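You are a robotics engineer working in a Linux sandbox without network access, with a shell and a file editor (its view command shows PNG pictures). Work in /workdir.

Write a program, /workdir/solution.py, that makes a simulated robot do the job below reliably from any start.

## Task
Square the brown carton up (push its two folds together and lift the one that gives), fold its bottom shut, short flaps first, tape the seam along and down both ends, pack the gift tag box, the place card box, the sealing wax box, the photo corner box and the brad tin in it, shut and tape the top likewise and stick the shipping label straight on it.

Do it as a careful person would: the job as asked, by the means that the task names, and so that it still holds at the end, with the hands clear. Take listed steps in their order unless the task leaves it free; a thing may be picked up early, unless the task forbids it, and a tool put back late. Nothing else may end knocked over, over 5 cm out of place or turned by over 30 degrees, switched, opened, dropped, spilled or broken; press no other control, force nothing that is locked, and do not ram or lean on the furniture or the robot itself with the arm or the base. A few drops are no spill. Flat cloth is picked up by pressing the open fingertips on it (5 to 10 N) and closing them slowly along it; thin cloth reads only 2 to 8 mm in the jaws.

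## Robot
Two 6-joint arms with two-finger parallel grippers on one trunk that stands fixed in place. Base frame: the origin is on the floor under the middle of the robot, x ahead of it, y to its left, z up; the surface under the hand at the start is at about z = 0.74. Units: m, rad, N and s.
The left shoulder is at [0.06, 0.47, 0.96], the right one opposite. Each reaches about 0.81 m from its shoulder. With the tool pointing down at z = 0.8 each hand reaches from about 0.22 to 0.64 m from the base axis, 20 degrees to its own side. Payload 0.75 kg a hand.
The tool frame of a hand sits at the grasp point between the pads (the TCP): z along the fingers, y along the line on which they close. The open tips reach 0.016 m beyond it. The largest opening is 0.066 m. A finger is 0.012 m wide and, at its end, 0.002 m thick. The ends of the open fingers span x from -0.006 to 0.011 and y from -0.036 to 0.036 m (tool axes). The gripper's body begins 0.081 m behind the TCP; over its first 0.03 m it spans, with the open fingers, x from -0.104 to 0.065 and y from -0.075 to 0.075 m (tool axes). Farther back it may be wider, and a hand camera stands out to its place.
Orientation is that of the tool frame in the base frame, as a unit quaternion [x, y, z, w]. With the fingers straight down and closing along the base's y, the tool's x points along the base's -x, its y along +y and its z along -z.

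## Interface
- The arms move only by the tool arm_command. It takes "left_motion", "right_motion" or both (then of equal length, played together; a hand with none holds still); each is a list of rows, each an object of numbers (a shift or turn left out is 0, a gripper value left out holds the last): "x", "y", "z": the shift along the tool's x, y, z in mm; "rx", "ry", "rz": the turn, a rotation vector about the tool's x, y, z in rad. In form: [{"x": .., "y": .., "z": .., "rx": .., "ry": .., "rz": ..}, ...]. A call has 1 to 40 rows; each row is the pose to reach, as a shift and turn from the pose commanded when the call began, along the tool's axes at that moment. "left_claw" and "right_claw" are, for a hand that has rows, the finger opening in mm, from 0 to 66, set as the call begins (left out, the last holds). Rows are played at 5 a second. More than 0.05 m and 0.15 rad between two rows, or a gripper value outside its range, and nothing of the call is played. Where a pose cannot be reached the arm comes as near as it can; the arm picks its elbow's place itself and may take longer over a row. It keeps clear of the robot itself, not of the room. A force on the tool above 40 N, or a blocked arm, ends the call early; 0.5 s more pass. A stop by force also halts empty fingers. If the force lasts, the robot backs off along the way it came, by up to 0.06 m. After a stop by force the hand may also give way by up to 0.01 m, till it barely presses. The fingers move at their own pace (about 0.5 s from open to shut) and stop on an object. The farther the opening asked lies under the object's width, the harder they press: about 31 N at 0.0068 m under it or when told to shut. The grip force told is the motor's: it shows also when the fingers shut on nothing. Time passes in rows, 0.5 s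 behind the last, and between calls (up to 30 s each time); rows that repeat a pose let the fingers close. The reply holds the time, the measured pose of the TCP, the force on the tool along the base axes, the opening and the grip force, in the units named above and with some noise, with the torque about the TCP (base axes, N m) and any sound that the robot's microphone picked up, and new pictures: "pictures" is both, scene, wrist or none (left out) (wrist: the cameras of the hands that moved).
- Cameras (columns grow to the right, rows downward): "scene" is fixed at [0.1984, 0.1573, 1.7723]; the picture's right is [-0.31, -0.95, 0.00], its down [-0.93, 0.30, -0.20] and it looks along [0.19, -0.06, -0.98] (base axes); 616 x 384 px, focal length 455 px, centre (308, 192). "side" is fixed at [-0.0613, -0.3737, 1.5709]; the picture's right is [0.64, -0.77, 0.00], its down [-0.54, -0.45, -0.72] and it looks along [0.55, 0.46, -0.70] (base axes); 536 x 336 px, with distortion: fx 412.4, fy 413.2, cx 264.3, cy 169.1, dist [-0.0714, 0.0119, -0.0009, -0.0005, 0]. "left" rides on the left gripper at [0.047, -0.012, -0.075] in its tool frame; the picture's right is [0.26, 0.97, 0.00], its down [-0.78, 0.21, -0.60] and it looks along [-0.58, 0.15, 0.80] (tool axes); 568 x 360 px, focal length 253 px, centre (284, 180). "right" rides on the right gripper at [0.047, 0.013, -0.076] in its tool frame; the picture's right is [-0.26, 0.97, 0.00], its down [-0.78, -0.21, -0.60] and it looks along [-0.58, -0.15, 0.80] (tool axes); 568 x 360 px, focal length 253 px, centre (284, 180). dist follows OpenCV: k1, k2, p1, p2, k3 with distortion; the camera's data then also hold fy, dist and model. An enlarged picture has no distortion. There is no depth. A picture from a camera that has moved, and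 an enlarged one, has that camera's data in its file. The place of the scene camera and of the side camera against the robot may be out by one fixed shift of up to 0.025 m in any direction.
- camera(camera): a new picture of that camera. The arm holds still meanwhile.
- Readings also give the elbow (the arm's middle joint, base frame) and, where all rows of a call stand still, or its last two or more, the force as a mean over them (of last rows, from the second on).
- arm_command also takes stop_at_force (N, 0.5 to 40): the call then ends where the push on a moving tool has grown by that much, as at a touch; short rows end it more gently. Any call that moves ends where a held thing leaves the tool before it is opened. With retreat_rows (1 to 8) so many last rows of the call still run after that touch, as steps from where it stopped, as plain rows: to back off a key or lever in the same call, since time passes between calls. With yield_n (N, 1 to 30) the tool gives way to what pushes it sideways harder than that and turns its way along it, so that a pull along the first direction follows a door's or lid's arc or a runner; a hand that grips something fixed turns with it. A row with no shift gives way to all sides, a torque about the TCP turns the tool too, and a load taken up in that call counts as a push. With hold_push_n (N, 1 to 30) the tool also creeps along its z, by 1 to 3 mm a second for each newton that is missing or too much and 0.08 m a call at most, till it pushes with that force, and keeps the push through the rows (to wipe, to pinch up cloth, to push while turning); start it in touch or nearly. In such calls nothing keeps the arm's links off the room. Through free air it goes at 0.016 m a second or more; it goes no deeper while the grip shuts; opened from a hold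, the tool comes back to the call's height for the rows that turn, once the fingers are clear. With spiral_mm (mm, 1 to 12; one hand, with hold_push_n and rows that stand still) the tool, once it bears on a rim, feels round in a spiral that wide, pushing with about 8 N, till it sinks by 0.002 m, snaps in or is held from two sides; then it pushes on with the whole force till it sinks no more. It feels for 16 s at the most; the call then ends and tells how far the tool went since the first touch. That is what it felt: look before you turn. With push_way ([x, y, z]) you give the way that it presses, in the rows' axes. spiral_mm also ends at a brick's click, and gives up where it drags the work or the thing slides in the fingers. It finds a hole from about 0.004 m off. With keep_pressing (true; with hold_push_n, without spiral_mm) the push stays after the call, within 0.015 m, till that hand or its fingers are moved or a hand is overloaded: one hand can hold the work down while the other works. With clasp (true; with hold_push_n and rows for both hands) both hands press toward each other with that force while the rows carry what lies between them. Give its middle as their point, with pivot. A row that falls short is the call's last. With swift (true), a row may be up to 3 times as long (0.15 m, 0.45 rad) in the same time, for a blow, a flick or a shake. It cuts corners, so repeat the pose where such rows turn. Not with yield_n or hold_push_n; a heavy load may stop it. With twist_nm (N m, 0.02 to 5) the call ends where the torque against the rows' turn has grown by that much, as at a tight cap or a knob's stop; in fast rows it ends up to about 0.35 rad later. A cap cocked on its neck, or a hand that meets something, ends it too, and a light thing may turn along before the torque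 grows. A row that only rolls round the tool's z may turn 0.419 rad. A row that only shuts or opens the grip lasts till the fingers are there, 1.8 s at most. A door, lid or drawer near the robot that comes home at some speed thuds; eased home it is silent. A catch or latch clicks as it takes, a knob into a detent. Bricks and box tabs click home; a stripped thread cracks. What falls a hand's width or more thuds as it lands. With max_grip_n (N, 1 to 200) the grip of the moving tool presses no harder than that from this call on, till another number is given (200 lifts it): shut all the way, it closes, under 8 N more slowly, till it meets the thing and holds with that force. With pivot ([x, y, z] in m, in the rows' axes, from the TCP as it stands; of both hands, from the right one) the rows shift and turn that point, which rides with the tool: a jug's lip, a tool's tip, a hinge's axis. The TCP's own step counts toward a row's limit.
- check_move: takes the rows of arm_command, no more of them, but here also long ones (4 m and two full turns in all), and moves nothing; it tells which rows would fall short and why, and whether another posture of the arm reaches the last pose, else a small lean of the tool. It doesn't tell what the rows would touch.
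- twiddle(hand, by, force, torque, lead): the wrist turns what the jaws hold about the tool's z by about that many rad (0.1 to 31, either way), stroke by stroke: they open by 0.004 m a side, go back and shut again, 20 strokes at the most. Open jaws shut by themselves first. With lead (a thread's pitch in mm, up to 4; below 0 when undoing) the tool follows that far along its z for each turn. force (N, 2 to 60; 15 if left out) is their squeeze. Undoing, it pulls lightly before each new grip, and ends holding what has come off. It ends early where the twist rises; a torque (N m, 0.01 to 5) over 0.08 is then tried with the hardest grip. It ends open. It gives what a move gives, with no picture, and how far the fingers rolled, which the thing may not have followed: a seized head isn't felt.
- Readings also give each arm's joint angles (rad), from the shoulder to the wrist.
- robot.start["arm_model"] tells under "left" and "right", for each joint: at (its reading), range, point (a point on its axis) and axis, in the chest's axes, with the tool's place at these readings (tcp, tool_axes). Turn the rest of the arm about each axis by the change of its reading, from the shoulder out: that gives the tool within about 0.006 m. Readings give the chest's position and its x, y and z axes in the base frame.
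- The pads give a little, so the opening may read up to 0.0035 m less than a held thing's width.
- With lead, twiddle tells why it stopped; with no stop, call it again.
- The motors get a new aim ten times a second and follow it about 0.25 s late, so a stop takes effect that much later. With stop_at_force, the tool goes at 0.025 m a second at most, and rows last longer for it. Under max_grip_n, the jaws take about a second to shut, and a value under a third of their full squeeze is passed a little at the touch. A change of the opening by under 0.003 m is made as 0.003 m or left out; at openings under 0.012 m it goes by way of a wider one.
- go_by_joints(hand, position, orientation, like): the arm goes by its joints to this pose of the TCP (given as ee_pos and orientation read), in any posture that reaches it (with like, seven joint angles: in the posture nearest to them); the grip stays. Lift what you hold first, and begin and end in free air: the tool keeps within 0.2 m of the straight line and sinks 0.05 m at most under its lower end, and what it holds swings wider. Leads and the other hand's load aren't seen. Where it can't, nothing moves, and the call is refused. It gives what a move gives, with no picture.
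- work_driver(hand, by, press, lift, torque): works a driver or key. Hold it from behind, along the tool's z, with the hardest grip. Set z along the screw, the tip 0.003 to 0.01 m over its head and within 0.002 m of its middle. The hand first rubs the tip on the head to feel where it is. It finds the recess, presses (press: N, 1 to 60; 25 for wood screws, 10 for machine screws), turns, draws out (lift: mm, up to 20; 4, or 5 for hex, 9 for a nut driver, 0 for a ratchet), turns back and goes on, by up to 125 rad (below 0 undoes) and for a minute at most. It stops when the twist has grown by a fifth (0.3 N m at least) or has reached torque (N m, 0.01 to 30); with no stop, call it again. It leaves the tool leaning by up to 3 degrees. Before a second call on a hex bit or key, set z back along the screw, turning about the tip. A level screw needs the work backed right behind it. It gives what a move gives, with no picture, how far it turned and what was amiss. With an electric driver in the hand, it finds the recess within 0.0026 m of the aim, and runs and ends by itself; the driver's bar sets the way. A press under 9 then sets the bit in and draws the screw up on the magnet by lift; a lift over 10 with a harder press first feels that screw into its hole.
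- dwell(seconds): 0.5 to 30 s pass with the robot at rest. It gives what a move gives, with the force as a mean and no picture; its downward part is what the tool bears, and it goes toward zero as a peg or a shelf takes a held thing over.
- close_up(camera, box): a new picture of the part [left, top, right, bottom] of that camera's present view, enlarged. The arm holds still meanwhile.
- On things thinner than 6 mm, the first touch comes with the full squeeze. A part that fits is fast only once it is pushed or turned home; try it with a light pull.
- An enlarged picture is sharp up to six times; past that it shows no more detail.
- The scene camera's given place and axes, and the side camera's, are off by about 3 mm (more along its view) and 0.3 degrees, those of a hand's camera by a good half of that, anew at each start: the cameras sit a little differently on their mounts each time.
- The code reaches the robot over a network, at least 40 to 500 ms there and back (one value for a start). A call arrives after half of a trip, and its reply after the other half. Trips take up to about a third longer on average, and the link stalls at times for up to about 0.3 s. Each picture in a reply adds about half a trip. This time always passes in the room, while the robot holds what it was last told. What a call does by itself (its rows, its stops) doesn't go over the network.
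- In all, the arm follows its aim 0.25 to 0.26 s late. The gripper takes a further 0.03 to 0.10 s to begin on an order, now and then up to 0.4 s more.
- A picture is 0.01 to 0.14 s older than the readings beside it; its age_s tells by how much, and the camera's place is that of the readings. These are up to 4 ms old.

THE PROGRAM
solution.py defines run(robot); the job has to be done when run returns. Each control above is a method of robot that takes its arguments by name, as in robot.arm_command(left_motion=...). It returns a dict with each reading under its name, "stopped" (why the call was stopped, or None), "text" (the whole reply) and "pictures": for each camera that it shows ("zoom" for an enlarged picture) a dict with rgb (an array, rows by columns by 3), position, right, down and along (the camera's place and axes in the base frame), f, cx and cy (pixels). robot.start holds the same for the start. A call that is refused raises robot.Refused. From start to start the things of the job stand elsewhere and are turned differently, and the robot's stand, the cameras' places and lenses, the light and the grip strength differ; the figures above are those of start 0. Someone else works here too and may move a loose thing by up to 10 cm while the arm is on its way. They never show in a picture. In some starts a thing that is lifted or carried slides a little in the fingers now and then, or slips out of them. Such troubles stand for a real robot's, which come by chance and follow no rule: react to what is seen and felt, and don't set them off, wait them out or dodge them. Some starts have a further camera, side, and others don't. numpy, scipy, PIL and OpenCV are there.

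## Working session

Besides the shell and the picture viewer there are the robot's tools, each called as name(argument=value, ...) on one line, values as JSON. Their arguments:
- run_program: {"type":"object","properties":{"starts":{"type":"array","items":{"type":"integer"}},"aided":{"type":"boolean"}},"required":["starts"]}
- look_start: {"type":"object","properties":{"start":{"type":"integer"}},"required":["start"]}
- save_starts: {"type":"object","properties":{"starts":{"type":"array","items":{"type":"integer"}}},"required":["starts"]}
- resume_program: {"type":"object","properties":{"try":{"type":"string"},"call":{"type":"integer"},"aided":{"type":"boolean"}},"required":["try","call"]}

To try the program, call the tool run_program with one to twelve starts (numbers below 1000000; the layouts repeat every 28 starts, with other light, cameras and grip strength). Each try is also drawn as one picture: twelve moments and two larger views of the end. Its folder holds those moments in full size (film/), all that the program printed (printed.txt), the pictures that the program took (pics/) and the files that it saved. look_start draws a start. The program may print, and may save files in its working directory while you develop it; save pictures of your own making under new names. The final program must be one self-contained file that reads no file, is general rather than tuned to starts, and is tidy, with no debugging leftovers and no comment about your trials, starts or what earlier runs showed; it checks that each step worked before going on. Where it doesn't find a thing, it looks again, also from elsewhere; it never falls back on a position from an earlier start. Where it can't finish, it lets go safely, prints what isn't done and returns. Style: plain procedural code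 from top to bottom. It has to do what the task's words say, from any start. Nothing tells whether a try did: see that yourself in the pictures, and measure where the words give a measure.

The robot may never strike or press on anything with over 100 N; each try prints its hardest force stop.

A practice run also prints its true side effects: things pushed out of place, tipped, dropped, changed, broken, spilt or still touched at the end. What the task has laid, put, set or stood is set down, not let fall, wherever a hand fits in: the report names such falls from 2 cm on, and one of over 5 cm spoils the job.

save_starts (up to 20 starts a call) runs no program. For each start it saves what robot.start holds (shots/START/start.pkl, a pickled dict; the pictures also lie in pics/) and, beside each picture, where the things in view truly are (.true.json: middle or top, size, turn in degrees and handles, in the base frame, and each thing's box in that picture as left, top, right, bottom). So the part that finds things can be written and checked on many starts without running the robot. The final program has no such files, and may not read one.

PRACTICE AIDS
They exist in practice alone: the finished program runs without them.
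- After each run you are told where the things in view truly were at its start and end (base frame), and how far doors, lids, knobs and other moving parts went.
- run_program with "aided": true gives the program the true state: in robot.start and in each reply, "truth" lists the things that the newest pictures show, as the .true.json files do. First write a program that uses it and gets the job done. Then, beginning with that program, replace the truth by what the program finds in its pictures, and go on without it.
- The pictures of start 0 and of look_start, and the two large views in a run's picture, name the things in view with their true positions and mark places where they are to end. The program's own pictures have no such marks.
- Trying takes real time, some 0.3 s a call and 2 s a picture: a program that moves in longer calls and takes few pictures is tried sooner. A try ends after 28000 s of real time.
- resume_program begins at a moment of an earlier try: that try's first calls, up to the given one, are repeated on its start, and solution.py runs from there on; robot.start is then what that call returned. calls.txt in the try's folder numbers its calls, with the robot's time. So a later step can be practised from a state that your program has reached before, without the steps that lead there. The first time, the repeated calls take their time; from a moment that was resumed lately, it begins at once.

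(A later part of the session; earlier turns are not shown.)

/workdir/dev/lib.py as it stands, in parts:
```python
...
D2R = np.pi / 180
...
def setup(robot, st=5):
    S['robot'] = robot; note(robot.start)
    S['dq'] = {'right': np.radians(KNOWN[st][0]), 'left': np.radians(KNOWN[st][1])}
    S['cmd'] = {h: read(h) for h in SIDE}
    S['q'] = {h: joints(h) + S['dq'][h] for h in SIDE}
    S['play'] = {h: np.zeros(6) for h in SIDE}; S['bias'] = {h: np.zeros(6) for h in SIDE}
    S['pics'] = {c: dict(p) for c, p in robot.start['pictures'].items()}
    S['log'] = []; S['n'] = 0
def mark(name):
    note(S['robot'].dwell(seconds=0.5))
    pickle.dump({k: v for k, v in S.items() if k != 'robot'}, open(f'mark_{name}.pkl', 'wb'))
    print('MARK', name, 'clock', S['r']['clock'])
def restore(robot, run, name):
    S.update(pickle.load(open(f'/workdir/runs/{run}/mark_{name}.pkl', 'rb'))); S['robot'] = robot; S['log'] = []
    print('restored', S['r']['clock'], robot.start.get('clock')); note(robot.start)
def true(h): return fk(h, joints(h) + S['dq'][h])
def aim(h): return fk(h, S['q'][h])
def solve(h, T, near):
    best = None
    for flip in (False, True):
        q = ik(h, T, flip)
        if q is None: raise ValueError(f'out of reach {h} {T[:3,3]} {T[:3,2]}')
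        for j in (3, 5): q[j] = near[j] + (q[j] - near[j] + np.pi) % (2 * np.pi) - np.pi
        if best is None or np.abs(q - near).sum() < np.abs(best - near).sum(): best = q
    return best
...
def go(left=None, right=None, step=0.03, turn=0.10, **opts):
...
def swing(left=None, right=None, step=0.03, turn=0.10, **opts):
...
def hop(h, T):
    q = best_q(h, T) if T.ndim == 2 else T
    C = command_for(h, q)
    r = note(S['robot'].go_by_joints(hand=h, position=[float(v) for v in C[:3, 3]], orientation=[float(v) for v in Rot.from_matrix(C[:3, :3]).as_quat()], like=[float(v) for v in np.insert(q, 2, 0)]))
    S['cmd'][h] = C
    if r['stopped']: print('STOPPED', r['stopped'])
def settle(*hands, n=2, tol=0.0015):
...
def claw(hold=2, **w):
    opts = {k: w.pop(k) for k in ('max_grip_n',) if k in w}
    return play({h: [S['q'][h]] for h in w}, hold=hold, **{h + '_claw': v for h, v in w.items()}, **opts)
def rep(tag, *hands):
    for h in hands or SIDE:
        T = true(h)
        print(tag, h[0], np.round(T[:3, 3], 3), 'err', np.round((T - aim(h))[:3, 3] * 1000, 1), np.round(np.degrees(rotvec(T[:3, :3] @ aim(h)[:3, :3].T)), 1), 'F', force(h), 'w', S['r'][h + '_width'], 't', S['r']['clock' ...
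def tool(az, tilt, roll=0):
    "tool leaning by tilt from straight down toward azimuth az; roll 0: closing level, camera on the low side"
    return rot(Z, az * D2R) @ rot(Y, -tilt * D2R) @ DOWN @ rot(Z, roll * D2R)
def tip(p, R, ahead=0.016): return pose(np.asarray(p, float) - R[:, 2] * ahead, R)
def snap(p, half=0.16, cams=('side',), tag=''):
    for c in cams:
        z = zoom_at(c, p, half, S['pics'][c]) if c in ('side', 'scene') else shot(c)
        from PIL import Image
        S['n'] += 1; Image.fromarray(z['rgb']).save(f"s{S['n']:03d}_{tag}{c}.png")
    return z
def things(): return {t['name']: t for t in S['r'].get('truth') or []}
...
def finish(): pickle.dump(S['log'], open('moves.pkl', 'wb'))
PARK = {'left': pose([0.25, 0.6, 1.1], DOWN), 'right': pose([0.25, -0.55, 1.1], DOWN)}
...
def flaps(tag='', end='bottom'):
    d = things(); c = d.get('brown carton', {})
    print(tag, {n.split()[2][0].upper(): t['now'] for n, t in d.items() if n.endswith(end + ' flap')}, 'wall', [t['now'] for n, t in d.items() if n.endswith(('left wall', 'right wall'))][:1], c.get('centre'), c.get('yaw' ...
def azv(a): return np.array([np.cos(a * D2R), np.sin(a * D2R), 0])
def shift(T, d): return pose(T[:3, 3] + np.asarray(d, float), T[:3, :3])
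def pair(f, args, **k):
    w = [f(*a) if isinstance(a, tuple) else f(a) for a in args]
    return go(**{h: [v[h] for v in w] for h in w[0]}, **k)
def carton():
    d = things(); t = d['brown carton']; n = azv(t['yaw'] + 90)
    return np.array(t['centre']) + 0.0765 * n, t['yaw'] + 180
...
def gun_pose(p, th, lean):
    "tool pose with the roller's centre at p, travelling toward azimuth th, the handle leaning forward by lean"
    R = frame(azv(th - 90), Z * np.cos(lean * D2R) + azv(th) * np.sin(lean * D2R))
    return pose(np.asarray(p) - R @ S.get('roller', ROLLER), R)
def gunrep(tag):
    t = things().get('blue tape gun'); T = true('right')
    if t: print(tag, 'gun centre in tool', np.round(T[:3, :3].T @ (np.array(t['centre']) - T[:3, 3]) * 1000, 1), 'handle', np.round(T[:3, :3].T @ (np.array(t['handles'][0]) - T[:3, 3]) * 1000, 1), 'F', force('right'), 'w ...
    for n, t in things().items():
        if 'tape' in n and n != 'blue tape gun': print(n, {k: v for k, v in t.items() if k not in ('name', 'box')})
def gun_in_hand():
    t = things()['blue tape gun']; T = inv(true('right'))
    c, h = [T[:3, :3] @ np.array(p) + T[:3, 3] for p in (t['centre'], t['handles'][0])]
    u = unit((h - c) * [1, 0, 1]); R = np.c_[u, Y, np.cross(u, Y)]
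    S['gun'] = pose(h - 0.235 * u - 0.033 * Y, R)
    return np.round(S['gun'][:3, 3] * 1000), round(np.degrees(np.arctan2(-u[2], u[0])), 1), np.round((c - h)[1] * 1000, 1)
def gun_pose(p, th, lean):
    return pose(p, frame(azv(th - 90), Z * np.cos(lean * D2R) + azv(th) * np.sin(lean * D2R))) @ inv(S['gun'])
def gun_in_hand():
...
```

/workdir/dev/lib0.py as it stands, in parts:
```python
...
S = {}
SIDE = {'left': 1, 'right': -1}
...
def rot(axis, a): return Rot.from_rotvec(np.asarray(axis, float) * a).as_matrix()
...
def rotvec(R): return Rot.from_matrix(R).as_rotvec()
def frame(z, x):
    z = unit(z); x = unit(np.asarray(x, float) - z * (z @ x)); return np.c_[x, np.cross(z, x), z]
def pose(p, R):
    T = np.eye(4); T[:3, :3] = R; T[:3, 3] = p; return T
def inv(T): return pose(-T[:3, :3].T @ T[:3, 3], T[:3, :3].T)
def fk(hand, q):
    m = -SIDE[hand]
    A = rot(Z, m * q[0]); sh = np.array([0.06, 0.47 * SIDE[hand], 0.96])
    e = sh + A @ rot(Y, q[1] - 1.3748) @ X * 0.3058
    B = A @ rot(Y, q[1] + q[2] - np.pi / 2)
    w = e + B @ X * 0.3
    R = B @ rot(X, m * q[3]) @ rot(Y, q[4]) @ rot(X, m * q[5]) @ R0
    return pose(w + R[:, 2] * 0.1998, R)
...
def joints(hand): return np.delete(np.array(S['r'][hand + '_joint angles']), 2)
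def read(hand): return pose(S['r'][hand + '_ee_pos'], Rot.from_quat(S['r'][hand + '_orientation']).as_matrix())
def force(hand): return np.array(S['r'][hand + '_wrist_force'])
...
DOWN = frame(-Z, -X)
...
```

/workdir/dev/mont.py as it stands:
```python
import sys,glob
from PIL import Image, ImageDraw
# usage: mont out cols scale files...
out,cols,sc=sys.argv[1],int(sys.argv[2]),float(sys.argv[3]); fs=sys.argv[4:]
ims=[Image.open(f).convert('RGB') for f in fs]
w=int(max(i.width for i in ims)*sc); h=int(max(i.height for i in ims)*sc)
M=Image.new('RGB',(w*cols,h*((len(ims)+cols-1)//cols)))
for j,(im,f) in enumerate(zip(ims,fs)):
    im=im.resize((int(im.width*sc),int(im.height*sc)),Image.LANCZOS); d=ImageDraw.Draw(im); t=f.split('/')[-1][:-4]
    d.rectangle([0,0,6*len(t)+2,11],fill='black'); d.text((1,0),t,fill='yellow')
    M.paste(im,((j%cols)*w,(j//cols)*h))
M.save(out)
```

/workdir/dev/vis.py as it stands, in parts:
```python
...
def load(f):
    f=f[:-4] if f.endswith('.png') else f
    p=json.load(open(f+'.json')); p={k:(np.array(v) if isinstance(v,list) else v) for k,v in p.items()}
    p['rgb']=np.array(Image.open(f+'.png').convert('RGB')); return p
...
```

```bash
cd /workdir; cat > solution.py <<'E'
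import sys; sys.path.insert(0, '/workdir/dev')
from lib import *
def run(robot):
    setup(robot, 5); rng = np.random.default_rng(1); out = []; h = 'left'
    hop('right', PARK['right']); hop('left', pose([0.4, 0.2, 0.95], DOWN))
    def log(): out.append((h, solve(h, S['cmd'][h], joints(h)), solve(h, read(h), joints(h)), force(h), np.array(S['r'][h + '_ft_torque']), S['play'][h].copy(), S['q'][h] - S['dq'][h]))
    for az, tilt, roll, p in [(-50, 5, 0, (0.42, 0.12)), (-90, 35, 0, (0.42, 0.05)), (0, 35, 0, (0.48, 0.12)), (-50, 30, 90, (0.4, 0.05)), (-130, 35, 0, (0.36, 0.1)), (-50, 40, 0, (0.5, -0.05))]:
        T = tip([*p, 0.75], tool(az, tilt, roll))
        swing(left=shift(T, Z * 0.06), left_claw=0); go(left=shift(T, Z * 0.01), hold=2); log()
        for d in [(0, 0, -0.012), (0, 0, -0.022), (0.012, 0, -0.022), (-0.012, 0, -0.022), (0, 0.012, -0.022), (0, -0.012, -0.022)]:
            go(left=shift(T, d), step=0.01, hold=3); log()
        go(left=shift(T, Z * 0.06), hold=2); log()
    pickle.dump(out, open('stiff.pkl', 'wb'))
E
cat > tmp/t7.py <<'E'
import sys; sys.path.insert(0,'/workdir/dev')
from lib import *
def jac(h,q):
    T=fk(h,q); J=np.zeros((6,6))
    for j in range(6):
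        U=fk(h,q+1e-5*np.eye(6)[j]); J[:3,j]=(U-T)[:3,3]/1e-5; J[3:,j]=rotvec(U[:3,:3]@T[:3,:3].T)/1e-5
    return J
d=pickle.load(open(sys.argv[1],'rb')); h='left'
tau=np.array([-jac(h,x[2]).T@np.r_[x[3],x[4]] for x in d]); e=np.array([x[1]-x[2] for x in d]); q=np.array([x[2] for x in d])
G=np.kron(np.eye(len(d)//8),np.ones((8,1)))
for j in range(6):
    A=np.c_[tau[:,j],G]; s=np.linalg.lstsq(A,e[:,j],rcond=None)[0]
    print(j,'K',round(1/s[0],1),'tau range',tau[:,j].min().round(2),tau[:,j].max().round(2),'offs deg',np.degrees(s[1:]).round(2),'res deg',np.degrees(e[:,j]-A@s).std().round(3))
print(q[::8]); print(np.array([x[3] for x in d[:16]]))
E
```

```text
(no output)
```

run_program(starts=[5])

```text
start 5: the program ran to its end; ended at 117 s after 56 calls; force stops 0; side effects: none; picture: runs/046_start5/film.png
truly, at the start (base frame, m): brown carton middle [0.43, 0.09, 0.742], turned -90.0 degrees; gift tag box middle [0.52, 0.39, 0.759], turned -93.0 degrees; brown carton inside top [0.388, 0.09, 0.818], turned -90.0 degrees; place card box middle [0.52, 0.3, 0.76], turned -87.0 degrees; sealing wax box middle [0.385, 0.39, 0.757], turned -87.0 degrees; photo corner box middle [0.41, 0.3, 0.758], turned -93.0 degrees; brad tin middle [0.33, 0.3, 0.756], turned -90.0 degrees; shipping label middle [0.414, -0.425, 0.815], turned -90.0 degrees; brown carton back bottom flap middle [0.344, -0.06, 0.751], turned to 0.0 degrees (shut 90.0, open 0.0); brown carton back wall middle [0.43, -0.06, 0.751], turned to 178.0 degrees (shut 90.0, open 0.0); order tray middle [0.435, 0.345, 0.745], turned -90.0 degrees; brown carton front bottom flap middle [0.344, 0.09, 0.742], turned to 0.0 degrees (shut 90.0, open 0.0); brown carton back top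 flap middle [0.517, -0.06, 0.751], turned to 0.0 degrees (shut 90.0, open 0.0); brown carton left bottom flap middle [0.348, 0.125, 0.748], turned to 0.0 degrees (shut 90.0, open 0.0); brown carton left wall middle [0.43, 0.125, 0.748], turned to 2.0 degrees (shut 90.0, open 0.0); blue tape gun middle [0.446, -0.265, 0.769], turned 0.0 degrees
truly, at the end (base frame, m): brown carton middle [0.487, 0.018, 0.742], turned -85.0 degrees; gift tag box middle [0.52, 0.39, 0.759], turned -93.0 degrees; brown carton inside top [0.445, 0.014, 0.818], turned -85.0 degrees; place card box middle [0.52, 0.3, 0.76], turned -87.0 degrees; sealing wax box middle [0.385, 0.39, 0.757], turned -87.0 degrees; photo corner box middle [0.41, 0.3, 0.758], turned -93.0 degrees; brad tin middle [0.33, 0.3, 0.756], turned -90.0 degrees; shipping label middle [0.414, -0.425, 0.815], turned -90.0 degrees; brown carton back wall middle [0.501, -0.132, 0.751], turned to 178.0 degrees (shut 90.0, open 0.0); brown carton left wall middle [0.484, 0.053, 0.748], turned to 2.0 degrees (shut 90.0, open 0.0); brown carton front top flap middle [0.573, 0.026, 0.742], turned to 0.1 degrees (shut 90.0, open 0.0); brown carton front bottom flap middle [0.401, 0.01, 0.742], turned to 0.1 degrees (shut 90.0, open 0.0); brown carton back top flap middle [0.587, -0.124, 0.751], turned to 0.0 degrees (shut 90.0, open 0.0); brown carton left top flap middle [0.566, 0.06, 0.748], turned to 0.0 degrees (shut 90.0, open 0.0); brown carton back bottom flap middle [0.415, -0.14, 0.751], turned to 0.0 degrees (shut 90.0, open 0.0); brown carton left bottom flap middle [0.402, 0.045, 0.748], turned to 0.2 degrees (shut 90.0, open 0.0)
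truly, parts that move: brown carton back bottom flap turns from 90 (shut) to 0 (open) degrees: 0 at the start, 0 to 0 on the way, 0 at the end; brown carton back wall turns from 90 (shut) to 0 (open) degrees: 178 at the start, 178 to 178 on the way, 178 at the end; brown carton front bottom flap turns from 90 (shut) to 0 (open) degrees: 0 at the start, -0.1 to 0.1 on the way, 0.1 at the end; brown carton back top flap turns from 90 (shut) to 0 (open) degrees: 0 at the start, 0 to 0 on the way, 0 at the end; brown carton left bottom flap turns from 90 (shut) to 0 (open) degrees: 0 at the start, 0 to 0.4 on the way, 0.2 at the end; brown carton left wall turns from 90 (shut) to 0 (open) degrees: 2 at the start, 2 to 2 on the way, 2 at the end; brown carton left top flap turns from 90 (shut) to 0 (open) degrees: 0 at the start, 0 to 0 on the way, 0 at the end; brown carton front top flap turns from 90 (shut) to 0 (open) degrees: 0 at the start, 0 to 0.1 on the way, 0.1 at the end
```

```bash
cd /workdir; python3 tmp/t7.py runs/046_start5/stiff.pkl
```

```text
0 K 205.5 tau range -4.25 3.29 offs deg [-0.04  0.03 -0.14 -0.02  0.09 -0.04] res deg 0.226
1 K 149.2 tau range -1.57 10.83 offs deg [-1.64 -1.74 -1.74 -1.52 -1.5  -1.95] res deg 0.54
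2 K 417.5 tau range -3.5 7.19 offs deg [-0.11 -0.15 -0.31 -0.39 -0.35 -0.29] res deg 0.205
3 K 73.3 tau range -1.65 1.19 offs deg [-0.06  0.25  0.01 -0.3  -0.1   0.26] res deg 0.613
4 K 347.5 tau range -5.4 2.92 offs deg [-0.31 -0.16 -0.27 -0.05 -0.09  0.04] res deg 0.256
5 K 45.7 tau range -0.18 0.15 offs deg [ 0.01 -0.3  -0.02  0.3   0.03 -0.21] res deg 0.574
[[ 0.7777  0.6978  1.4988  0.0011  0.8095 -0.1279]
 [ 0.6949  0.7417  1.5799  0.8819  0.554  -1.5991]
 [ 0.8807  0.7221  1.6279 -0.9408  0.5352  1.5919]
 [ 0.9067  0.6297  1.7579 -0.078   0.1821 -1.5063]
 [ 0.6348  0.7472  1.5682  0.7244  0.9684 -2.1176]
 [ 0.8792  0.9834  1.1151 -0.0264  0.2989 -0.0077]]
[[  2.4  -1.3   3.5]
 [ -9.2  11.1  20.8]
 [-14.5  15.6  28. ]
 [-17.4  10.8  22.7]
 [ 12.6  -8.5   5.5]
 [ -1.1  -3.6   6.5]
 [ -9.7  16.4  21.5]
 [  4.2  -4.8  -5. ]
 [ -3.6   1.7   3.9]
 [-11.1  10.9  19.5]
 [-12.9  12.   25.3]
 [-14.6   8.9  24. ]
 [ 13.2  -5.5   4.5]
 [-11.7   2.8  12.9]
 [ -9.5  15.7  25.3]
 [  8.5  -8.1  -5.8]]
```

```bash
cd /workdir; ls runs/046_start5/film; python3 dev/mont.py tmp/m.png 4 0.45 runs/046_start5/film/*.png
```

```text
00_0s.png
01_12s.png
02_17s.png
03_29s.png
04_44s.png
05_55s.png
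06_65s.png
07_76s.png
08_88s.png
09_102s.png
10_109s.png
11_117s.png
```

View /workdir/tmp/m.png

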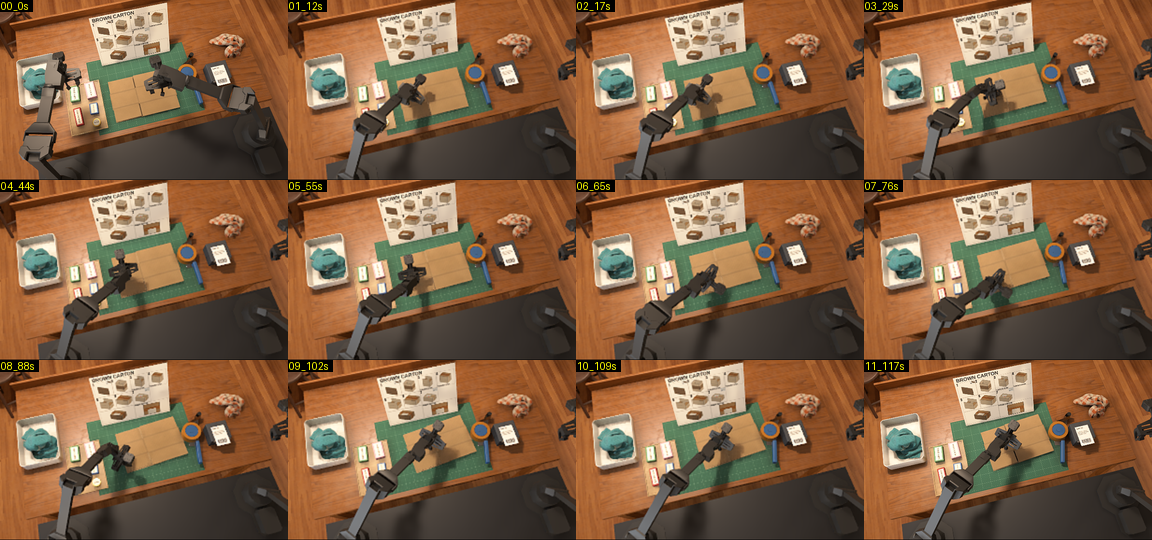

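```bash
cd /workdir
cat >> dev/lib.py <<'E'
STIFF = np.array([55, 160, 300, 15, 100, 10.])
def jac(h, q, p):
    f = lambda v: fk(h, v) @ np.r_[p, 1]
    return np.array([(f(q + 1e-5 * e) - f(q))[:3] / 1e-5 for e in np.eye(6)]).T
def command_for(h, q):
    S['play'][h] = np.clip(S['play'][h] + (q - S['q'][h]) / (0.25 * D2R), -1, 1); S['q'][h] = q
    g = 0.3058 * np.cos(1.3748 - q[1])
    sag = np.array([-0.07, 0.8 + 3.0 * g, 0.45, 0.1, 0.05, -0.25]) * D2R
    fric = np.array([0.16, 0.94 + 1.55 * g, 0.48, 0.25, 0.3, 0.22]) * D2R
    extra = sum((jac(h, q, p).T @ F / STIFF for (hh, _), (p, F) in S.setdefault('push', {}).items() if hh == h), np.zeros(6))
    return fk(h, q - S['dq'][h] - sag + fric * S['play'][h] + S['bias'][h] + extra)
def push(h, F, p=(0, 0, 0.016), key=0): S.setdefault('push', {})[h, key] = (np.array(p, float), np.array(F, float))
def sync(*hands):
    for h in hands or SIDE: S['bias'][h] = np.zeros(6); hop(h, S['q'][h])
def gun_grip(delta=20, u=0.176, t=0.026):
    d = delta * D2R
    return inv(tip([u, 0.033, t], frame([-np.sin(d), 0, np.cos(d)], [-1, 0, 0])))
E
cat > solution.py <<'E'
import sys; sys.path.insert(0, '/workdir/dev')
from lib import *
def run(robot):
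    restore(robot, '036_start5', 'yawed'); sync()
    cam = [0.43, 0.02, 0.92]
    c, th = carton(); c[2] = 0.913; c[0] -= 0.01; th = 143; n = azv(th - 90)
    def at(d, z, tilt=48): return {h: tip(c + s * n * d + Z * z, tool(th - 65 + 90 * (1 + s), tilt, 0)) for h, s in SIDE.items()}
    def both(b, r=0.058, t=0.004):
        b *= D2R
        return at(0.075 - r * np.sin(b) + t * np.cos(b), r * np.cos(b) + t * np.sin(b))
    swing(**at(0.15, 0.12), left_claw=0, right_claw=0)
    go(**at(0.15, 0.02)); go(**at(0.075, 0.012), step=0.008); snap(cam, 0.2); flaps('aligned')
    go(**at(0.09, 0.058)); pair(both, range(0, 96, 5), step=0.008); snap(cam, 0.2); flaps('95'); rep('')
    pair(both, range(90, 19, -10), step=0.01); snap(cam, 0.2); flaps('rel')
    go(**{h: shift(aim(h), Z * 0.05 + SIDE[h] * Y * 0.04) for h in SIDE})
    swing(left=pose([0.35, 0.3, 1.05], DOWN), right=pose([0.33, -0.3, 1.0], DOWN))
    snap([0.45, -0.25, 0.77], 0.15)
    mark('long')
    g = things()['blue tape gun']; u = -azv(g['yaw']); R = frame(-Z, u)
    W = pose(np.array(g['handles'][0]) - R @ [0.235, 0.033, 0], R)
    S['gun'] = gun_grip(); S['flip'] = True; K = inv(S['gun']); G = W @ K; p = G[:3, 3]
    swing(right=shift(G, Z * 0.08), right_claw=50); go(right=G, step=0.015); settle('right'); rep('at', 'right')
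    claw(right=0, hold=4); snap(p, 0.2); print('grip', gun_in_hand(), S['r']['right_width'], S['r']['right_grip_force'])
    def raised(gam, yaw=0, up=0):
        Rg = rot(Z, yaw * D2R) @ R @ rot(Y, gam * D2R)
        T = pose([0, 0, 0], Rg) @ K
        low = (Rg @ [-0.0125, 0, 0.029])[2]
        return pose(np.r_[p[:2], 0.741 + T[2, 3] - low + up + gam * 0.0001], T[:3, :3])
    push('right', [0, 0, 4.9], S['gun'][:3, :3] @ [0.133, 0.045, 0] + S['gun'][:3, 3], 'load')
    go(right=[raised(a) for a in range(0, 46, 5)], step=0.015); snap(p + Z * 0.1, 0.2); print('45', gun_in_hand()); rep('', 'right')
    go(right=raised(45, 0, 0.12), step=0.02); snap(p + Z * 0.2, 0.25); print('up', gun_in_hand()); rep('', 'right')
    go(right=[raised(45 + 45 * t, -127 * t, 0.12) for t in np.linspace(0, 1, 12)]); snap(p + Z * 0.25, 0.25); print('turned', gun_in_hand(), S['q']['right']); rep('', 'right'); snap(0, 0, ('right',))
    mark('gun')
    finish()
E
```

```text
(no output)
```

resume_program(try="036_start5", call=75, aided=true)

```text
start 5: the program ran to its end; ended at 200 s after 29 calls; force stops 0; side effects: order tape gun is still touched; picture: runs/047_start5/film.png
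truly, at the start (base frame, m): brown carton middle [0.43, 0.09, 0.742], turned -90.0 degrees; gift tag box middle [0.52, 0.39, 0.759], turned -93.0 degrees; brown carton inside top [0.388, 0.09, 0.818], turned -90.0 degrees; place card box middle [0.52, 0.3, 0.76], turned -87.0 degrees; sealing wax box middle [0.385, 0.39, 0.757], turned -87.0 degrees; photo corner box middle [0.41, 0.3, 0.758], turned -93.0 degrees; brad tin middle [0.33, 0.3, 0.756], turned -90.0 degrees; shipping label middle [0.414, -0.425, 0.815], turned -90.0 degrees; brown carton back bottom flap middle [0.344, -0.06, 0.751], turned to 0.0 degrees (shut 90.0, open 0.0); brown carton back wall middle [0.43, -0.06, 0.751], turned to 178.0 degrees (shut 90.0, open 0.0); order tray middle [0.435, 0.345, 0.745], turned -90.0 degrees; brown carton front bottom flap middle [0.344, 0.09, 0.742], turned to 0.0 degrees (shut 90.0, open 0.0); brown carton back top flap middle [0.517, -0.06, 0.751], turned to 0.0 degrees (shut 90.0, open 0.0); brown carton left bottom flap middle [0.348, 0.125, 0.748], turned to 0.0 degrees (shut 90.0, open 0.0); brown carton left wall middle [0.43, 0.125, 0.748], turned to 2.0 degrees (shut 90.0, open 0.0); blue tape gun middle [0.446, -0.265, 0.769], turned 0.0 degrees
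truly, at the end (base frame, m): brown carton middle [0.379, -0.037, 0.864], turned -52.0 degrees; gift tag box middle [0.52, 0.39, 0.759], turned -93.0 degrees; brown carton inside top [0.44, 0.01, 0.906], turned -52.0 degrees; place card box middle [0.52, 0.3, 0.76], turned -87.0 degrees; sealing wax box middle [0.385, 0.39, 0.757], turned -87.0 degrees; photo corner box middle [0.41, 0.3, 0.758], turned -93.0 degrees; brad tin middle [0.33, 0.3, 0.756], turned -90.0 degrees; shipping label middle [0.414, -0.425, 0.815], turned -90.0 degrees; blue tape gun middle [0.429, -0.267, 1.026], turned 45.0 degrees; brown carton front bottom flap middle [0.401, -0.02, 0.938], turned to 46.4 degrees (shut 90.0, open 0.0); brown carton right bottom flap middle [0.488, -0.05, 0.906], turned to 94.1 degrees (shut 90.0, open 0.0); brown carton left wall middle [0.373, 0.096, 0.864], turned to 87.5 degrees (shut 90.0, open 0.0); brown carton right wall middle [0.51, -0.081, 0.864], turned to 87.5 degrees (shut 90.0, open 0.0); brown carton left bottom flap middle [0.395, 0.065, 0.905], turned to 95.6 degrees (shut 90.0, open 0.0); brown carton back bottom flap middle [0.482, 0.035, 0.938], turned to 47.1 degrees (shut 90.0, open 0.0); order tray middle [0.435, 0.345, 0.745], turned -90.0 degrees
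truly, parts that move: brown carton back bottom flap turns from 90 (shut) to 0 (open) degrees: 0 at the start, 0 to 90.4 on the way, 47.1 at the end; brown carton back wall turns from 90 (shut) to 0 (open) degrees: 178 at the start, 90.6 to 178 on the way, 92.5 at the end; brown carton front bottom flap turns from 90 (shut) to 0 (open) degrees: 0 at the start, 0 to 90.4 on the way, 46.4 at the end; brown carton back top flap turns from 90 (shut) to 0 (open) degrees: 0 at the start, 0 to 0 on the way, 0 at the end; brown carton left bottom flap turns from 90 (shut) to 0 (open) degrees: 0 at the start, 0 to 95.7 on the way, 95.6 at the end; brown carton left wall turns from 90 (shut) to 0 (open) degrees: 2 at the start, 2 to 89.4 on the way, 87.5 at the end; brown carton right bottom flap turns from 90 (shut) to 0 (open) degrees: 94.1 at the start, 94.1 to 94.1 on the way, 94.1 at the end; brown carton left top flap turns from 90 (shut) to 0 (open) degrees: -0 at the start, -0 to -0 on the way, -0 at the end
restored 137.3 137.3
aligned {'F': 5.9, 'B': 4.9, 'L': 95.7, 'R': 94.1} wall [87.4] [0.373, -0.028, 0.864] -61.0 90 149.0
95 {'F': 90.4, 'B': 90.4, 'L': 95.6, 'R': 94.1} wall [87.4] [0.379, -0.037, 0.864] -52.0 90 155.6
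 l [0.427 0.045 0.931] err [ 0.1 -2.9  8.1] [-0.9 -0.5  0.1] F [ 4.1 -1.7  9.3] w 0.0 t 155.6
 r [ 0.402 -0.001  0.93 ] err [0.4 1.9 7.9] [ 0.7 -0.7 -0.2] F [2.2 0.7 8.2] w 0.0 t 155.6
rel {'F': 46.4, 'B': 47.1, 'L': 95.6, 'R': 94.1} wall [87.5] [0.379, -0.037, 0.864] -52.0 90 159.9
MARK long clock 169.0
at r [ 0.412 -0.253  0.76 ] err [1.4 1.1 1.5] [ 0.5 -0.2 -0.6] F [-2.1  0.   8.1] w 0.051 t 180.3
grip (array([175.,  30.,  55.]), 20.0, -0.3) 0.0219 24.0
45 (array([171.,  30.,  66.]), 25.7, -0.1)
 r [ 0.41  -0.252  0.896] err [-0.7  1.9  0.5] [1.1 0.4 0. ] F [-12.7  -5.3  -3. ] w 0.0219 t 186.7
up (array([165.,  31.,  80.]), 30.3, 0.1)
 r [ 0.412 -0.254  1.015] err [ 0.9 -0.1 -0.2] [1.3 0.7 0.2] F [ 2.2  1.3 -9.9] w 0.0219 t 189.2
turned (array([155.,  28.,  90.]), 31.4, -0.6) [ 0.3898 -0.3245  2.3471  1.7964  0.3472 -1.9385]
 r [ 0.413 -0.256  1.064] err [ 2.5 -1.3 -0.4] [ 0.3  0.5 -0.2] F [13.2  2.  -3.1] w 0.0219 t 197.4
MARK gun clock 199.8
```

```bash
cd /workdir; grep dwell runs/047_start5/calls.txt | tail -2; python3 dev/mont.py tmp/m.png 3 0.7 $(ls runs/047_start5/s0*.png | tail -6)
```

```text
90 169.0 s dwell
104 199.8 s dwell
```

View /workdir/tmp/m.png

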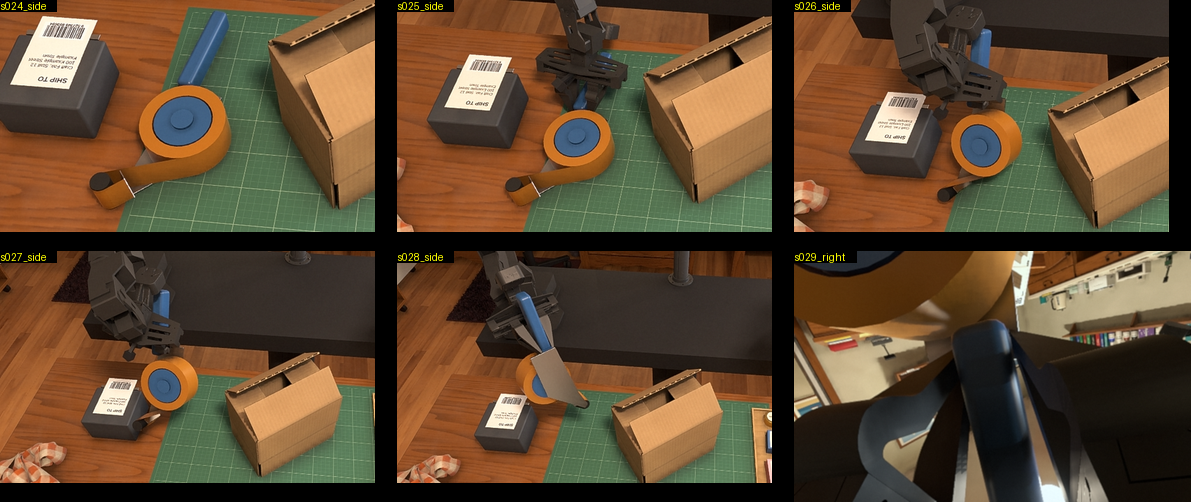

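```bash
cd /workdir; cat >> dev/lib.py <<'E'
def roller(): return S['gun'][:3, 3]
def gunlook(tag, c, th, cam=None, half=0.12, update=False, cams=('side',)):
    snap(c if cam is None else cam, half, cams); old = S['gun']; g = gun_in_hand(); W = true('right') @ S['gun']; a = azv(th); n = azv(th - 90)
    print(tag, 'grip', g[1:], 'roller', np.round([(W[:3, 3] - c) @ v * 1000 for v in (a, n, Z)]), 'lean', round(np.degrees(np.arctan2(W[:3, 0] @ a, W[2, 0]))), 'skew', np.round(np.degrees([W[:3, 2] @ a, W[2, 2]])), force('right'), carton()[0][:2], carton()[1])
    if not update: S['gun'] = old
E
cat > solution.py <<'E'
import sys; sys.path.insert(0, '/workdir/dev')
from lib import *
def run(robot):
    restore(robot, '047_start5', 'gun')
    snap([0.45, -0.1, 1.0], 0.25); gun_in_hand()
    c, th = carton(); c[2] = 0.913; a = azv(th); cam = c - 0.12 * a - 0.02 * Z
    hold = lambda s, z: tip(c + s * a + z * Z, tool(th + 180, 40, 0))
    G = lambda s, z, lean: gun_pose(c + s * a + z * Z, th, lean)
    swing(left=hold(0.04, 0.09), left_claw=66); go(left=hold(0.04, 0.04)); go(left=hold(0.04, 0.0), step=0.01); push('left', [0, 0, -10]); go(left=hold(0.04, 0.0), hold=2); rep('', 'left')
    swing(right=G(-0.17, 0.0, 0)); go(right=G(-0.15, -0.055, -55)); gunlook('near', c, th, cam, update=True); flaps()
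    go(right=G(-0.135, -0.06, -55)); settle('right')
    mark('held')
    for i, f in enumerate((0, 2, 4, 6, 8, 11, 14)):
        push('right', f * a, roller()); go(right=G(-0.125, -0.06 + 0.005 * i, -55), step=0.003); gunlook(f, c, th, cam)
    push('right', 0 * a); go(right=G(-0.15, -0.02, -55), step=0.005); gunlook('off', c, th, cam)
    finish()
E
```

```text
(no output)
```

resume_program(try="047_start5", call=104, aided=true)

```text
start 5: the program ran to its end; ended at 234 s after 28 calls; force stops 0; side effects: order carton back bottom is still touched; order carton front bottom is still touched; order tape gun is still touched; picture: runs/048_start5/film.png
truly, at the start (base frame, m): brown carton middle [0.43, 0.09, 0.742], turned -90.0 degrees; gift tag box middle [0.52, 0.39, 0.759], turned -93.0 degrees; brown carton inside top [0.388, 0.09, 0.818], turned -90.0 degrees; place card box middle [0.52, 0.3, 0.76], turned -87.0 degrees; sealing wax box middle [0.385, 0.39, 0.757], turned -87.0 degrees; photo corner box middle [0.41, 0.3, 0.758], turned -93.0 degrees; brad tin middle [0.33, 0.3, 0.756], turned -90.0 degrees; shipping label middle [0.414, -0.425, 0.815], turned -90.0 degrees; brown carton back bottom flap middle [0.344, -0.06, 0.751], turned to 0.0 degrees (shut 90.0, open 0.0); brown carton back wall middle [0.43, -0.06, 0.751], turned to 178.0 degrees (shut 90.0, open 0.0); order tray middle [0.435, 0.345, 0.745], turned -90.0 degrees; brown carton front bottom flap middle [0.344, 0.09, 0.742], turned to 0.0 degrees (shut 90.0, open 0.0); brown carton back top flap middle [0.517, -0.06, 0.751], turned to 0.0 degrees (shut 90.0, open 0.0); brown carton left bottom flap middle [0.348, 0.125, 0.748], turned to 0.0 degrees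 (shut 90.0, open 0.0); brown carton left wall middle [0.43, 0.125, 0.748], turned to 2.0 degrees (shut 90.0, open 0.0); blue tape gun middle [0.446, -0.265, 0.769], turned 0.0 degrees
truly, at the end (base frame, m): brown carton middle [0.378, -0.038, 0.864], turned -52.0 degrees; gift tag box middle [0.52, 0.39, 0.759], turned -93.0 degrees; brown carton inside top [0.438, 0.009, 0.906], turned -52.0 degrees; place card box middle [0.52, 0.3, 0.76], turned -87.0 degrees; sealing wax box middle [0.385, 0.39, 0.757], turned -87.0 degrees; photo corner box middle [0.41, 0.3, 0.758], turned -93.0 degrees; brad tin middle [0.33, 0.3, 0.756], turned -90.0 degrees; shipping label middle [0.414, -0.425, 0.815], turned -90.0 degrees; brown carton left bottom flap middle [0.394, 0.064, 0.905], turned to 95.6 degrees (shut 90.0, open 0.0); blue tape gun middle [0.66, -0.289, 0.919], turned 124.0 degrees; brown carton back bottom flap middle [0.473, 0.028, 0.915], turned to 86.2 degrees (shut 90.0, open 0.0); brown carton front bottom flap middle [0.408, -0.015, 0.914], turned to 86.9 degrees (shut 90.0, open 0.0); brown carton left wall middle [0.372, 0.095, 0.864], turned to 87.5 degrees (shut 90.0, open 0.0); brown carton back wall middle [0.503, 0.051, 0.864], turned to 92.5 degrees (shut 90.0, open 0.0); brown carton right bottom flap middle [0.487, -0.051, 0.905], turned to 94.1 degrees (shut 90.0, open 0.0); brown carton left top flap middle [0.372, 0.095, 0.782], turned to -0.0 degrees (shut 90.0, open 0.0)
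truly, parts that move: brown carton back bottom flap turns from 90 (shut) to 0 (open) degrees: 0 at the start, 0 to 90.4 on the way, 86.2 at the end; brown carton back wall turns from 90 (shut) to 0 (open) degrees: 178 at the start, 90.6 to 178 on the way, 92.5 at the end; brown carton front bottom flap turns from 90 (shut) to 0 (open) degrees: 0 at the start, 0 to 90.5 on the way, 86.9 at the end; brown carton back top flap turns from 90 (shut) to 0 (open) degrees: 0 at the start, 0 to 0 on the way, 0 at the end; brown carton left bottom flap turns from 90 (shut) to 0 (open) degrees: 0 at the start, 0 to 95.7 on the way, 95.6 at the end; brown carton left wall turns from 90 (shut) to 0 (open) degrees: 2 at the start, 2 to 89.4 on the way, 87.5 at the end; brown carton right bottom flap turns from 90 (shut) to 0 (open) degrees: 94.1 at the start, 94.1 to 94.1 on the way, 94.1 at the end; brown carton left top flap turns from 90 (shut) to 0 (open) degrees: -0 at the start, -0 to -0 on the way, -0 at the end
restored 199.8 199.8
 l [0.408 0.046 0.93 ] err [ 0.1 -3.2  4.7] [-0.8 -0.7 -0.2] F [-1.1  0.6 20.9] w 0.0648 t 207.8
near grip (31.8, 0.1) roller [-152.    7.  -39.] lean -57 skew [-2.  1.] [-15.1  -1.6  -0.4] [0.4383 0.0091] 128.0
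 {'L': 95.6, 'B': 90.4, 'F': 90.5, 'R': 94.1} wall [87.5] [0.378, -0.038, 0.864] -52.0 90 213.2
MARK held clock 218.2
0 grip (31.7, -0.5) roller [-130.    2.  -62.] lean -54 skew [-0.  0.] [ 18.1   0.1 -10.2] [0.4383 0.0091] 128.0
2 grip (32.1, -1.5) roller [-130.    2.  -63.] lean -53 skew [-1. -0.] [  6.7  -5.1 -12.1] [0.4383 0.0091] 128.0
4 grip (31.2, -7.3) roller [-130.    1.  -69.] lean -47 skew [ 1. -0.] [  7.9  -5.5 -11.6] [0.4383 0.0091] 128.0
6 grip (30.8, -11.0) roller [-131.    1.  -75.] lean -43 skew [ 2. -0.] [  7.3  -7.6 -11.6] [0.4383 0.0091] 128.0
8 grip (31.5, -13.2) roller [-131.    4.  -76.] lean -40 skew [2. 0.] [  9.2 -10.  -12.6] [0.4383 0.0091] 128.0
11 grip (32.2, -18.6) roller [-131.   11.  -80.] lean -35 skew [3. 1.] [ 19.  -10.9 -11.9] [0.4383 0.0091] 128.0
14 grip (30.7, -17.1) roller [-131.    5.  -77.] lean -36 skew [4. 0.] [ 14.  -17.3 -13. ] [0.4373 0.0091] 128.0
off grip (30.7, -9.6) roller [-245.   -2.  -74.] lean -38 skew [-4.  0.] [-15.6   0.9  -0.9] [0.4383 0.0091] 128.0
```

```bash
cd /workdir; grep dwell runs/048_start5/calls.txt | tail -1; python3 dev/mont.py tmp/m.png 3 0.7 $(ls runs/048_start5/s0*.png | tail -6)
```

```text
116 218.2 s dwell
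```

View /workdir/tmp/m.png

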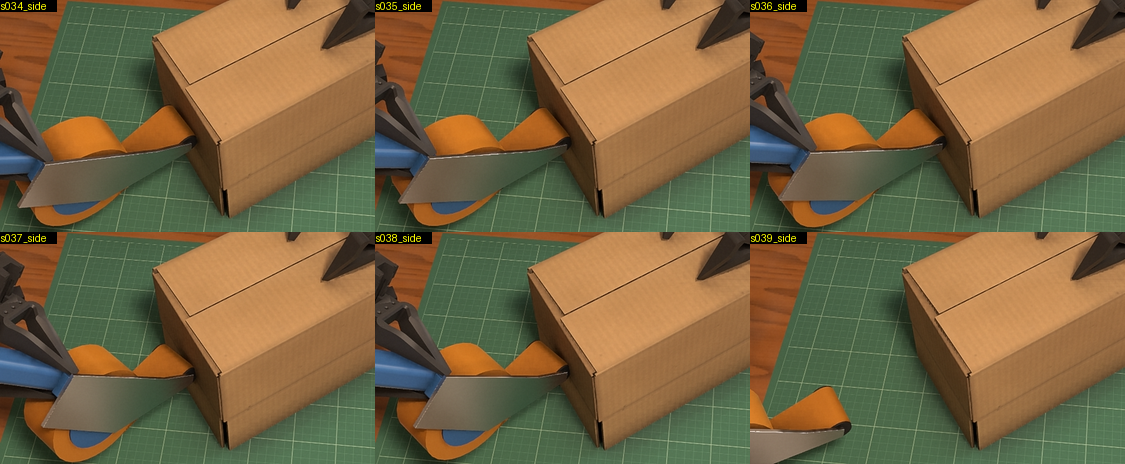

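```bash
cd /workdir; cat > solution.py <<'E'
import sys; sys.path.insert(0, '/workdir/dev')
from lib import *
def run(robot):
    restore(robot, '048_start5', 'held')
    c, th = carton(); c[2] = 0.913; a = azv(th); cam = c - 0.12 * a - 0.02 * Z
    G = lambda s, z, lean: gun_pose(c + s * a + z * Z, th, lean)
    go(right=G(-0.15, -0.055, -86)); gunlook('near', c, th, cam, update=True); print(S['q']['right'], S['bias']['right'])
    go(right=G(-0.14, -0.06, -86)); settle('right')
    for i, f in enumerate((0, 2, 4, 6, 8, 11, 14)):
        push('right', f * a, roller()); go(right=G(-0.129, -0.06 + 0.004 * i, -86), step=0.003); gunlook(f, c, th, cam, 0.06)
    push('right', 0 * a); go(right=G(-0.15, -0.02, -86), step=0.005); gunlook('off', c, th, cam); rep('', 'right')
    finish()
E
```

```text
(no output)
```

resume_program(try="048_start5", call=116, aided=true)

```text
start 5: the program ran to its end; ended at 240 s after 20 calls; force stops 1, the hardest at 40 N; side effects: order carton back bottom is still touched; order carton front bottom is still touched; order tape gun is still touched; picture: runs/049_start5/film.png
truly, at the start (base frame, m): brown carton middle [0.43, 0.09, 0.742], turned -90.0 degrees; gift tag box middle [0.52, 0.39, 0.759], turned -93.0 degrees; brown carton inside top [0.388, 0.09, 0.818], turned -90.0 degrees; place card box middle [0.52, 0.3, 0.76], turned -87.0 degrees; sealing wax box middle [0.385, 0.39, 0.757], turned -87.0 degrees; photo corner box middle [0.41, 0.3, 0.758], turned -93.0 degrees; brad tin middle [0.33, 0.3, 0.756], turned -90.0 degrees; shipping label middle [0.414, -0.425, 0.815], turned -90.0 degrees; brown carton back bottom flap middle [0.344, -0.06, 0.751], turned to 0.0 degrees (shut 90.0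, open 0.0); brown carton back wall middle [0.43, -0.06, 0.751], turned to 178.0 degrees (shut 90.0, open 0.0); order tray middle [0.435, 0.345, 0.745], turned -90.0 degrees; brown carton front bottom flap middle [0.344, 0.09, 0.742], turned to 0.0 degrees (shut 90.0, open 0.0); brown carton back top flap middle [0.517, -0.06, 0.751], turned to 0.0 degrees (shut 90.0, open 0.0); brown carton left bottom flap middle [0.348, 0.125, 0.748], turned to 0.0 degrees (shut 90.0, open 0.0); brown carton left wall middle [0.43, 0.125, 0.748], turned to 2.0 degrees (shut 90.0, open 0.0); blue tape gun middle [0.446, -0.265, 0.769], turned 0.0 degrees
truly, at the end (base frame, m): brown carton middle [0.372, -0.03, 0.864], turned -52.0 degrees; gift tag box middle [0.52, 0.39, 0.759], turned -93.0 degrees; brown carton inside top [0.433, 0.017, 0.906], turned -52.0 degrees; place card box middle [0.52, 0.3, 0.76], turned -87.0 degrees; sealing wax box middle [0.385, 0.39, 0.757], turned -87.0 degrees; photo corner box middle [0.41, 0.3, 0.758], turned -93.0 degrees; brad tin middle [0.33, 0.3, 0.756], turned -90.0 degrees; shipping label middle [0.414, -0.425, 0.815], turned -90.0 degrees; brown carton left bottom flap middle [0.388, 0.072, 0.905], turned to 95.4 degrees (shut 90.0, open 0.0); brown carton back bottom flap middle [0.467, 0.036, 0.916], turned to 83.5 degrees (shut 90.0, open 0.0); brown carton front bottom flap middle [0.402, -0.007, 0.916], turned to 84.8 degrees (shut 90.0, open 0.0); blue tape gun middle [0.65, -0.293, 0.848], turned 118.0 degrees; brown carton left wall middle [0.366, 0.103, 0.864], turned to 87.4 degrees (shut 90.0, open 0.0); brown carton back wall middle [0.497, 0.059, 0.864], turned to 92.6 degrees (shut 90.0, open 0.0); brown carton right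 bottom flap middle [0.482, -0.042, 0.906], turned to 94.0 degrees (shut 90.0, open 0.0); brown carton right wall middle [0.504, -0.073, 0.864], turned to 87.4 degrees (shut 90.0, open 0.0)
truly, parts that move: brown carton back bottom flap turns from 90 (shut) to 0 (open) degrees: 0 at the start, 0 to 90.4 on the way, 83.5 at the end; brown carton back wall turns from 90 (shut) to 0 (open) degrees: 178 at the start, 92.5 to 178 on the way, 92.6 at the end; brown carton front bottom flap turns from 90 (shut) to 0 (open) degrees: 0 at the start, 0 to 90.5 on the way, 84.8 at the end; brown carton back top flap turns from 90 (shut) to 0 (open) degrees: 0 at the start, 0 to 0 on the way, 0 at the end; brown carton left bottom flap turns from 90 (shut) to 0 (open) degrees: 0 at the start, 0 to 95.6 on the way, 95.4 at the end; brown carton left wall turns from 90 (shut) to 0 (open) degrees: 2 at the start, 2 to 87.5 on the way, 87.4 at the end; brown carton right bottom flap turns from 90 (shut) to 0 (open) degrees: 94.1 at the start, 94 to 94.1 on the way, 94 at the end; brown carton right wall turns from 90 (shut) to 0 (open) degrees: 87.5 at the start, 87.4 to 87.5 on the way, 87.4 at the end
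restored 218.2 218.2
near grip (32.2, -0.7) roller [-152.    3.  -52.] lean -84 skew [-0.  0.] [-14.3  -0.5   4.4] [0.4383 0.0091] 128.0
[ 0.0685  1.0846  1.2172  1.8336  1.2346 -0.8286] [ 0.0008  0.0002 -0.0019 -0.0343 -0.0054 -0.0123]
0 grip (31.6, -0.5) roller [-129.   -3.  -62.] lean -87 skew [ 0. -0.] [ 17.3  -1.1 -16.5] [0.4383 0.0091] 128.0
2 grip (31.3, -0.7) roller [-130.   -4.  -62.] lean -86 skew [ 1. -1.] [ 19.5  -4.8 -17.2] [0.4383 0.0091] 128.0
4 grip (32.0, -0.7) roller [-129.   -2.  -61.] lean -86 skew [ 0. -1.] [ 24.4  -8.4 -17. ] [0.4383 0.0091] 128.0
6 grip (31.3, -0.2) roller [-129.   -5.  -58.] lean -86 skew [ 1. -1.] [ 26.4 -14.9 -16.6] [0.4383 0.0091] 128.0
8 grip (31.0, -1.0) roller [-129.   -8.  -59.] lean -84 skew [ 2. -1.] [ 28.4 -17.9 -16.4] [0.4373 0.0091] 128.0
STOPPED stopped in row 2 (right hand): the force on the tool passed its limit at 40 N (the readings are from after the stop); the commanded pose is now the measured one
11 grip (32.5, -0.5) roller [-129.   -8.  -59.] lean -84 skew [ 1. -2.] [-6.3 -0.6  0.6] [0.4373 0.0101] 128.0
14 grip (32.1, -0.7) roller [-119.   -7.  -57.] lean -84 skew [ 2. -2.] [ 11.9  -5.3 -12.3] [0.4323 0.0171] 128.0
off grip (32.6, -0.7) roller [-229.    7.  -18.] lean -89 skew [-11.  -0.] [ -0.5   0.5 -12.4] [0.4323 0.0171] 128.0
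 r [ 0.67  -0.322  0.867] err [ 27.  -76.7  -5.7] [  2.2   1.6 -10.3] F [ -0.5   0.5 -12.4] w 0.0219 t 239.2
```

```bash
cd /workdir; python3 dev/mont.py tmp/m.png 3 0.7 $(ls runs/049_start5/s0*.png | tail -6)
```

```text
(no output)
```

View /workdir/tmp/m.png

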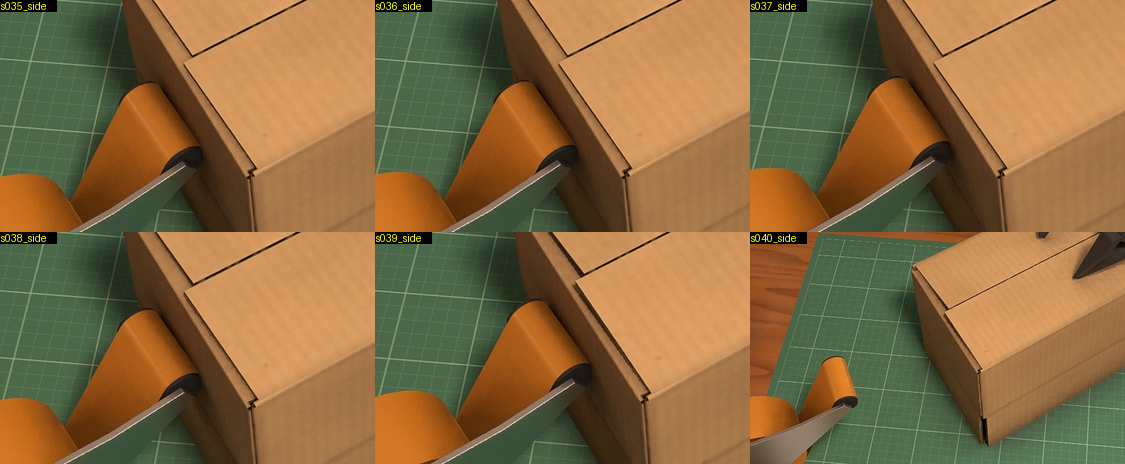

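```bash
cd /workdir; sed -i 's/STIFF = np.array(\[55, 160, 300, 15, 100, 10.\])/STIFF = np.array([140, 160, 300, 30, 150, 20.])/' dev/lib.py; cat > solution.py <<'E'
import sys; sys.path.insert(0, '/workdir/dev')
from lib import *
def run(robot):
    restore(robot, '048_start5', 'held')
    c, th = carton(); c[2] = 0.9135; a = azv(th); c -= 0.003 * a; cam = c - 0.06 * a
    G = lambda s, z, lean: gun_pose(c + s * a + z * Z, th, lean)
    hold = lambda s, z: tip(c + s * a + z * Z, tool(th + 180, 40, 0))
    go(right=G(-0.17, 0.04, -20)); S['bias']['right'] *= 0; go(right=G(-0.105, 0.04, 0)); gunlook('near', c, th, cam, update=True)
    go(right=G(-0.105, 0.022, 0), step=0.005); settle('right')
    mark('above')
    for i, f in enumerate((0, 1.5, 3, 4.5, 6, 8, 11)):
        push('right', -f * Z, roller()); go(right=G(-0.105 + 0.006 * i, 0.0125, 0), step=0.003); gunlook(f, c, th, cam, 0.08)
    push('right', -8 * Z, roller()); go(right=G(-0.04, 0.0125, 0), step=0.008)
    push('left', 0 * Z); go(left=[hold(0.04, 0.02), hold(0.2, 0.1)]); gunlook('free', c, th, c, 0.17); flaps()
    go(right=G(0.105, 0.0125, 0), step=0.008); gunlook('end', c, th, c, 0.17); flaps()
    mark('end')
    push('right', 0 * Z); go(right=G(0.175, 0.0125, 0), step=0.008); gunlook('out', c, th, c + 0.1 * a, 0.12, cams=('side', 'scene'))
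    for b in (25, 45, 60, 72):
        go(right=G(0.1135 + 0.062 * np.cos(b * D2R), 0.0125 - 0.062 * np.sin(b * D2R), 0), step=0.005); gunlook(b, c, th, c + 0.1 * a, 0.12)
    go(right=G(0.2, 0.03, 0), step=0.01); gunlook('away', c, th, c + 0.05 * a, 0.17, cams=('side', 'scene'))
    finish()
E
```

```text
(no output)
```

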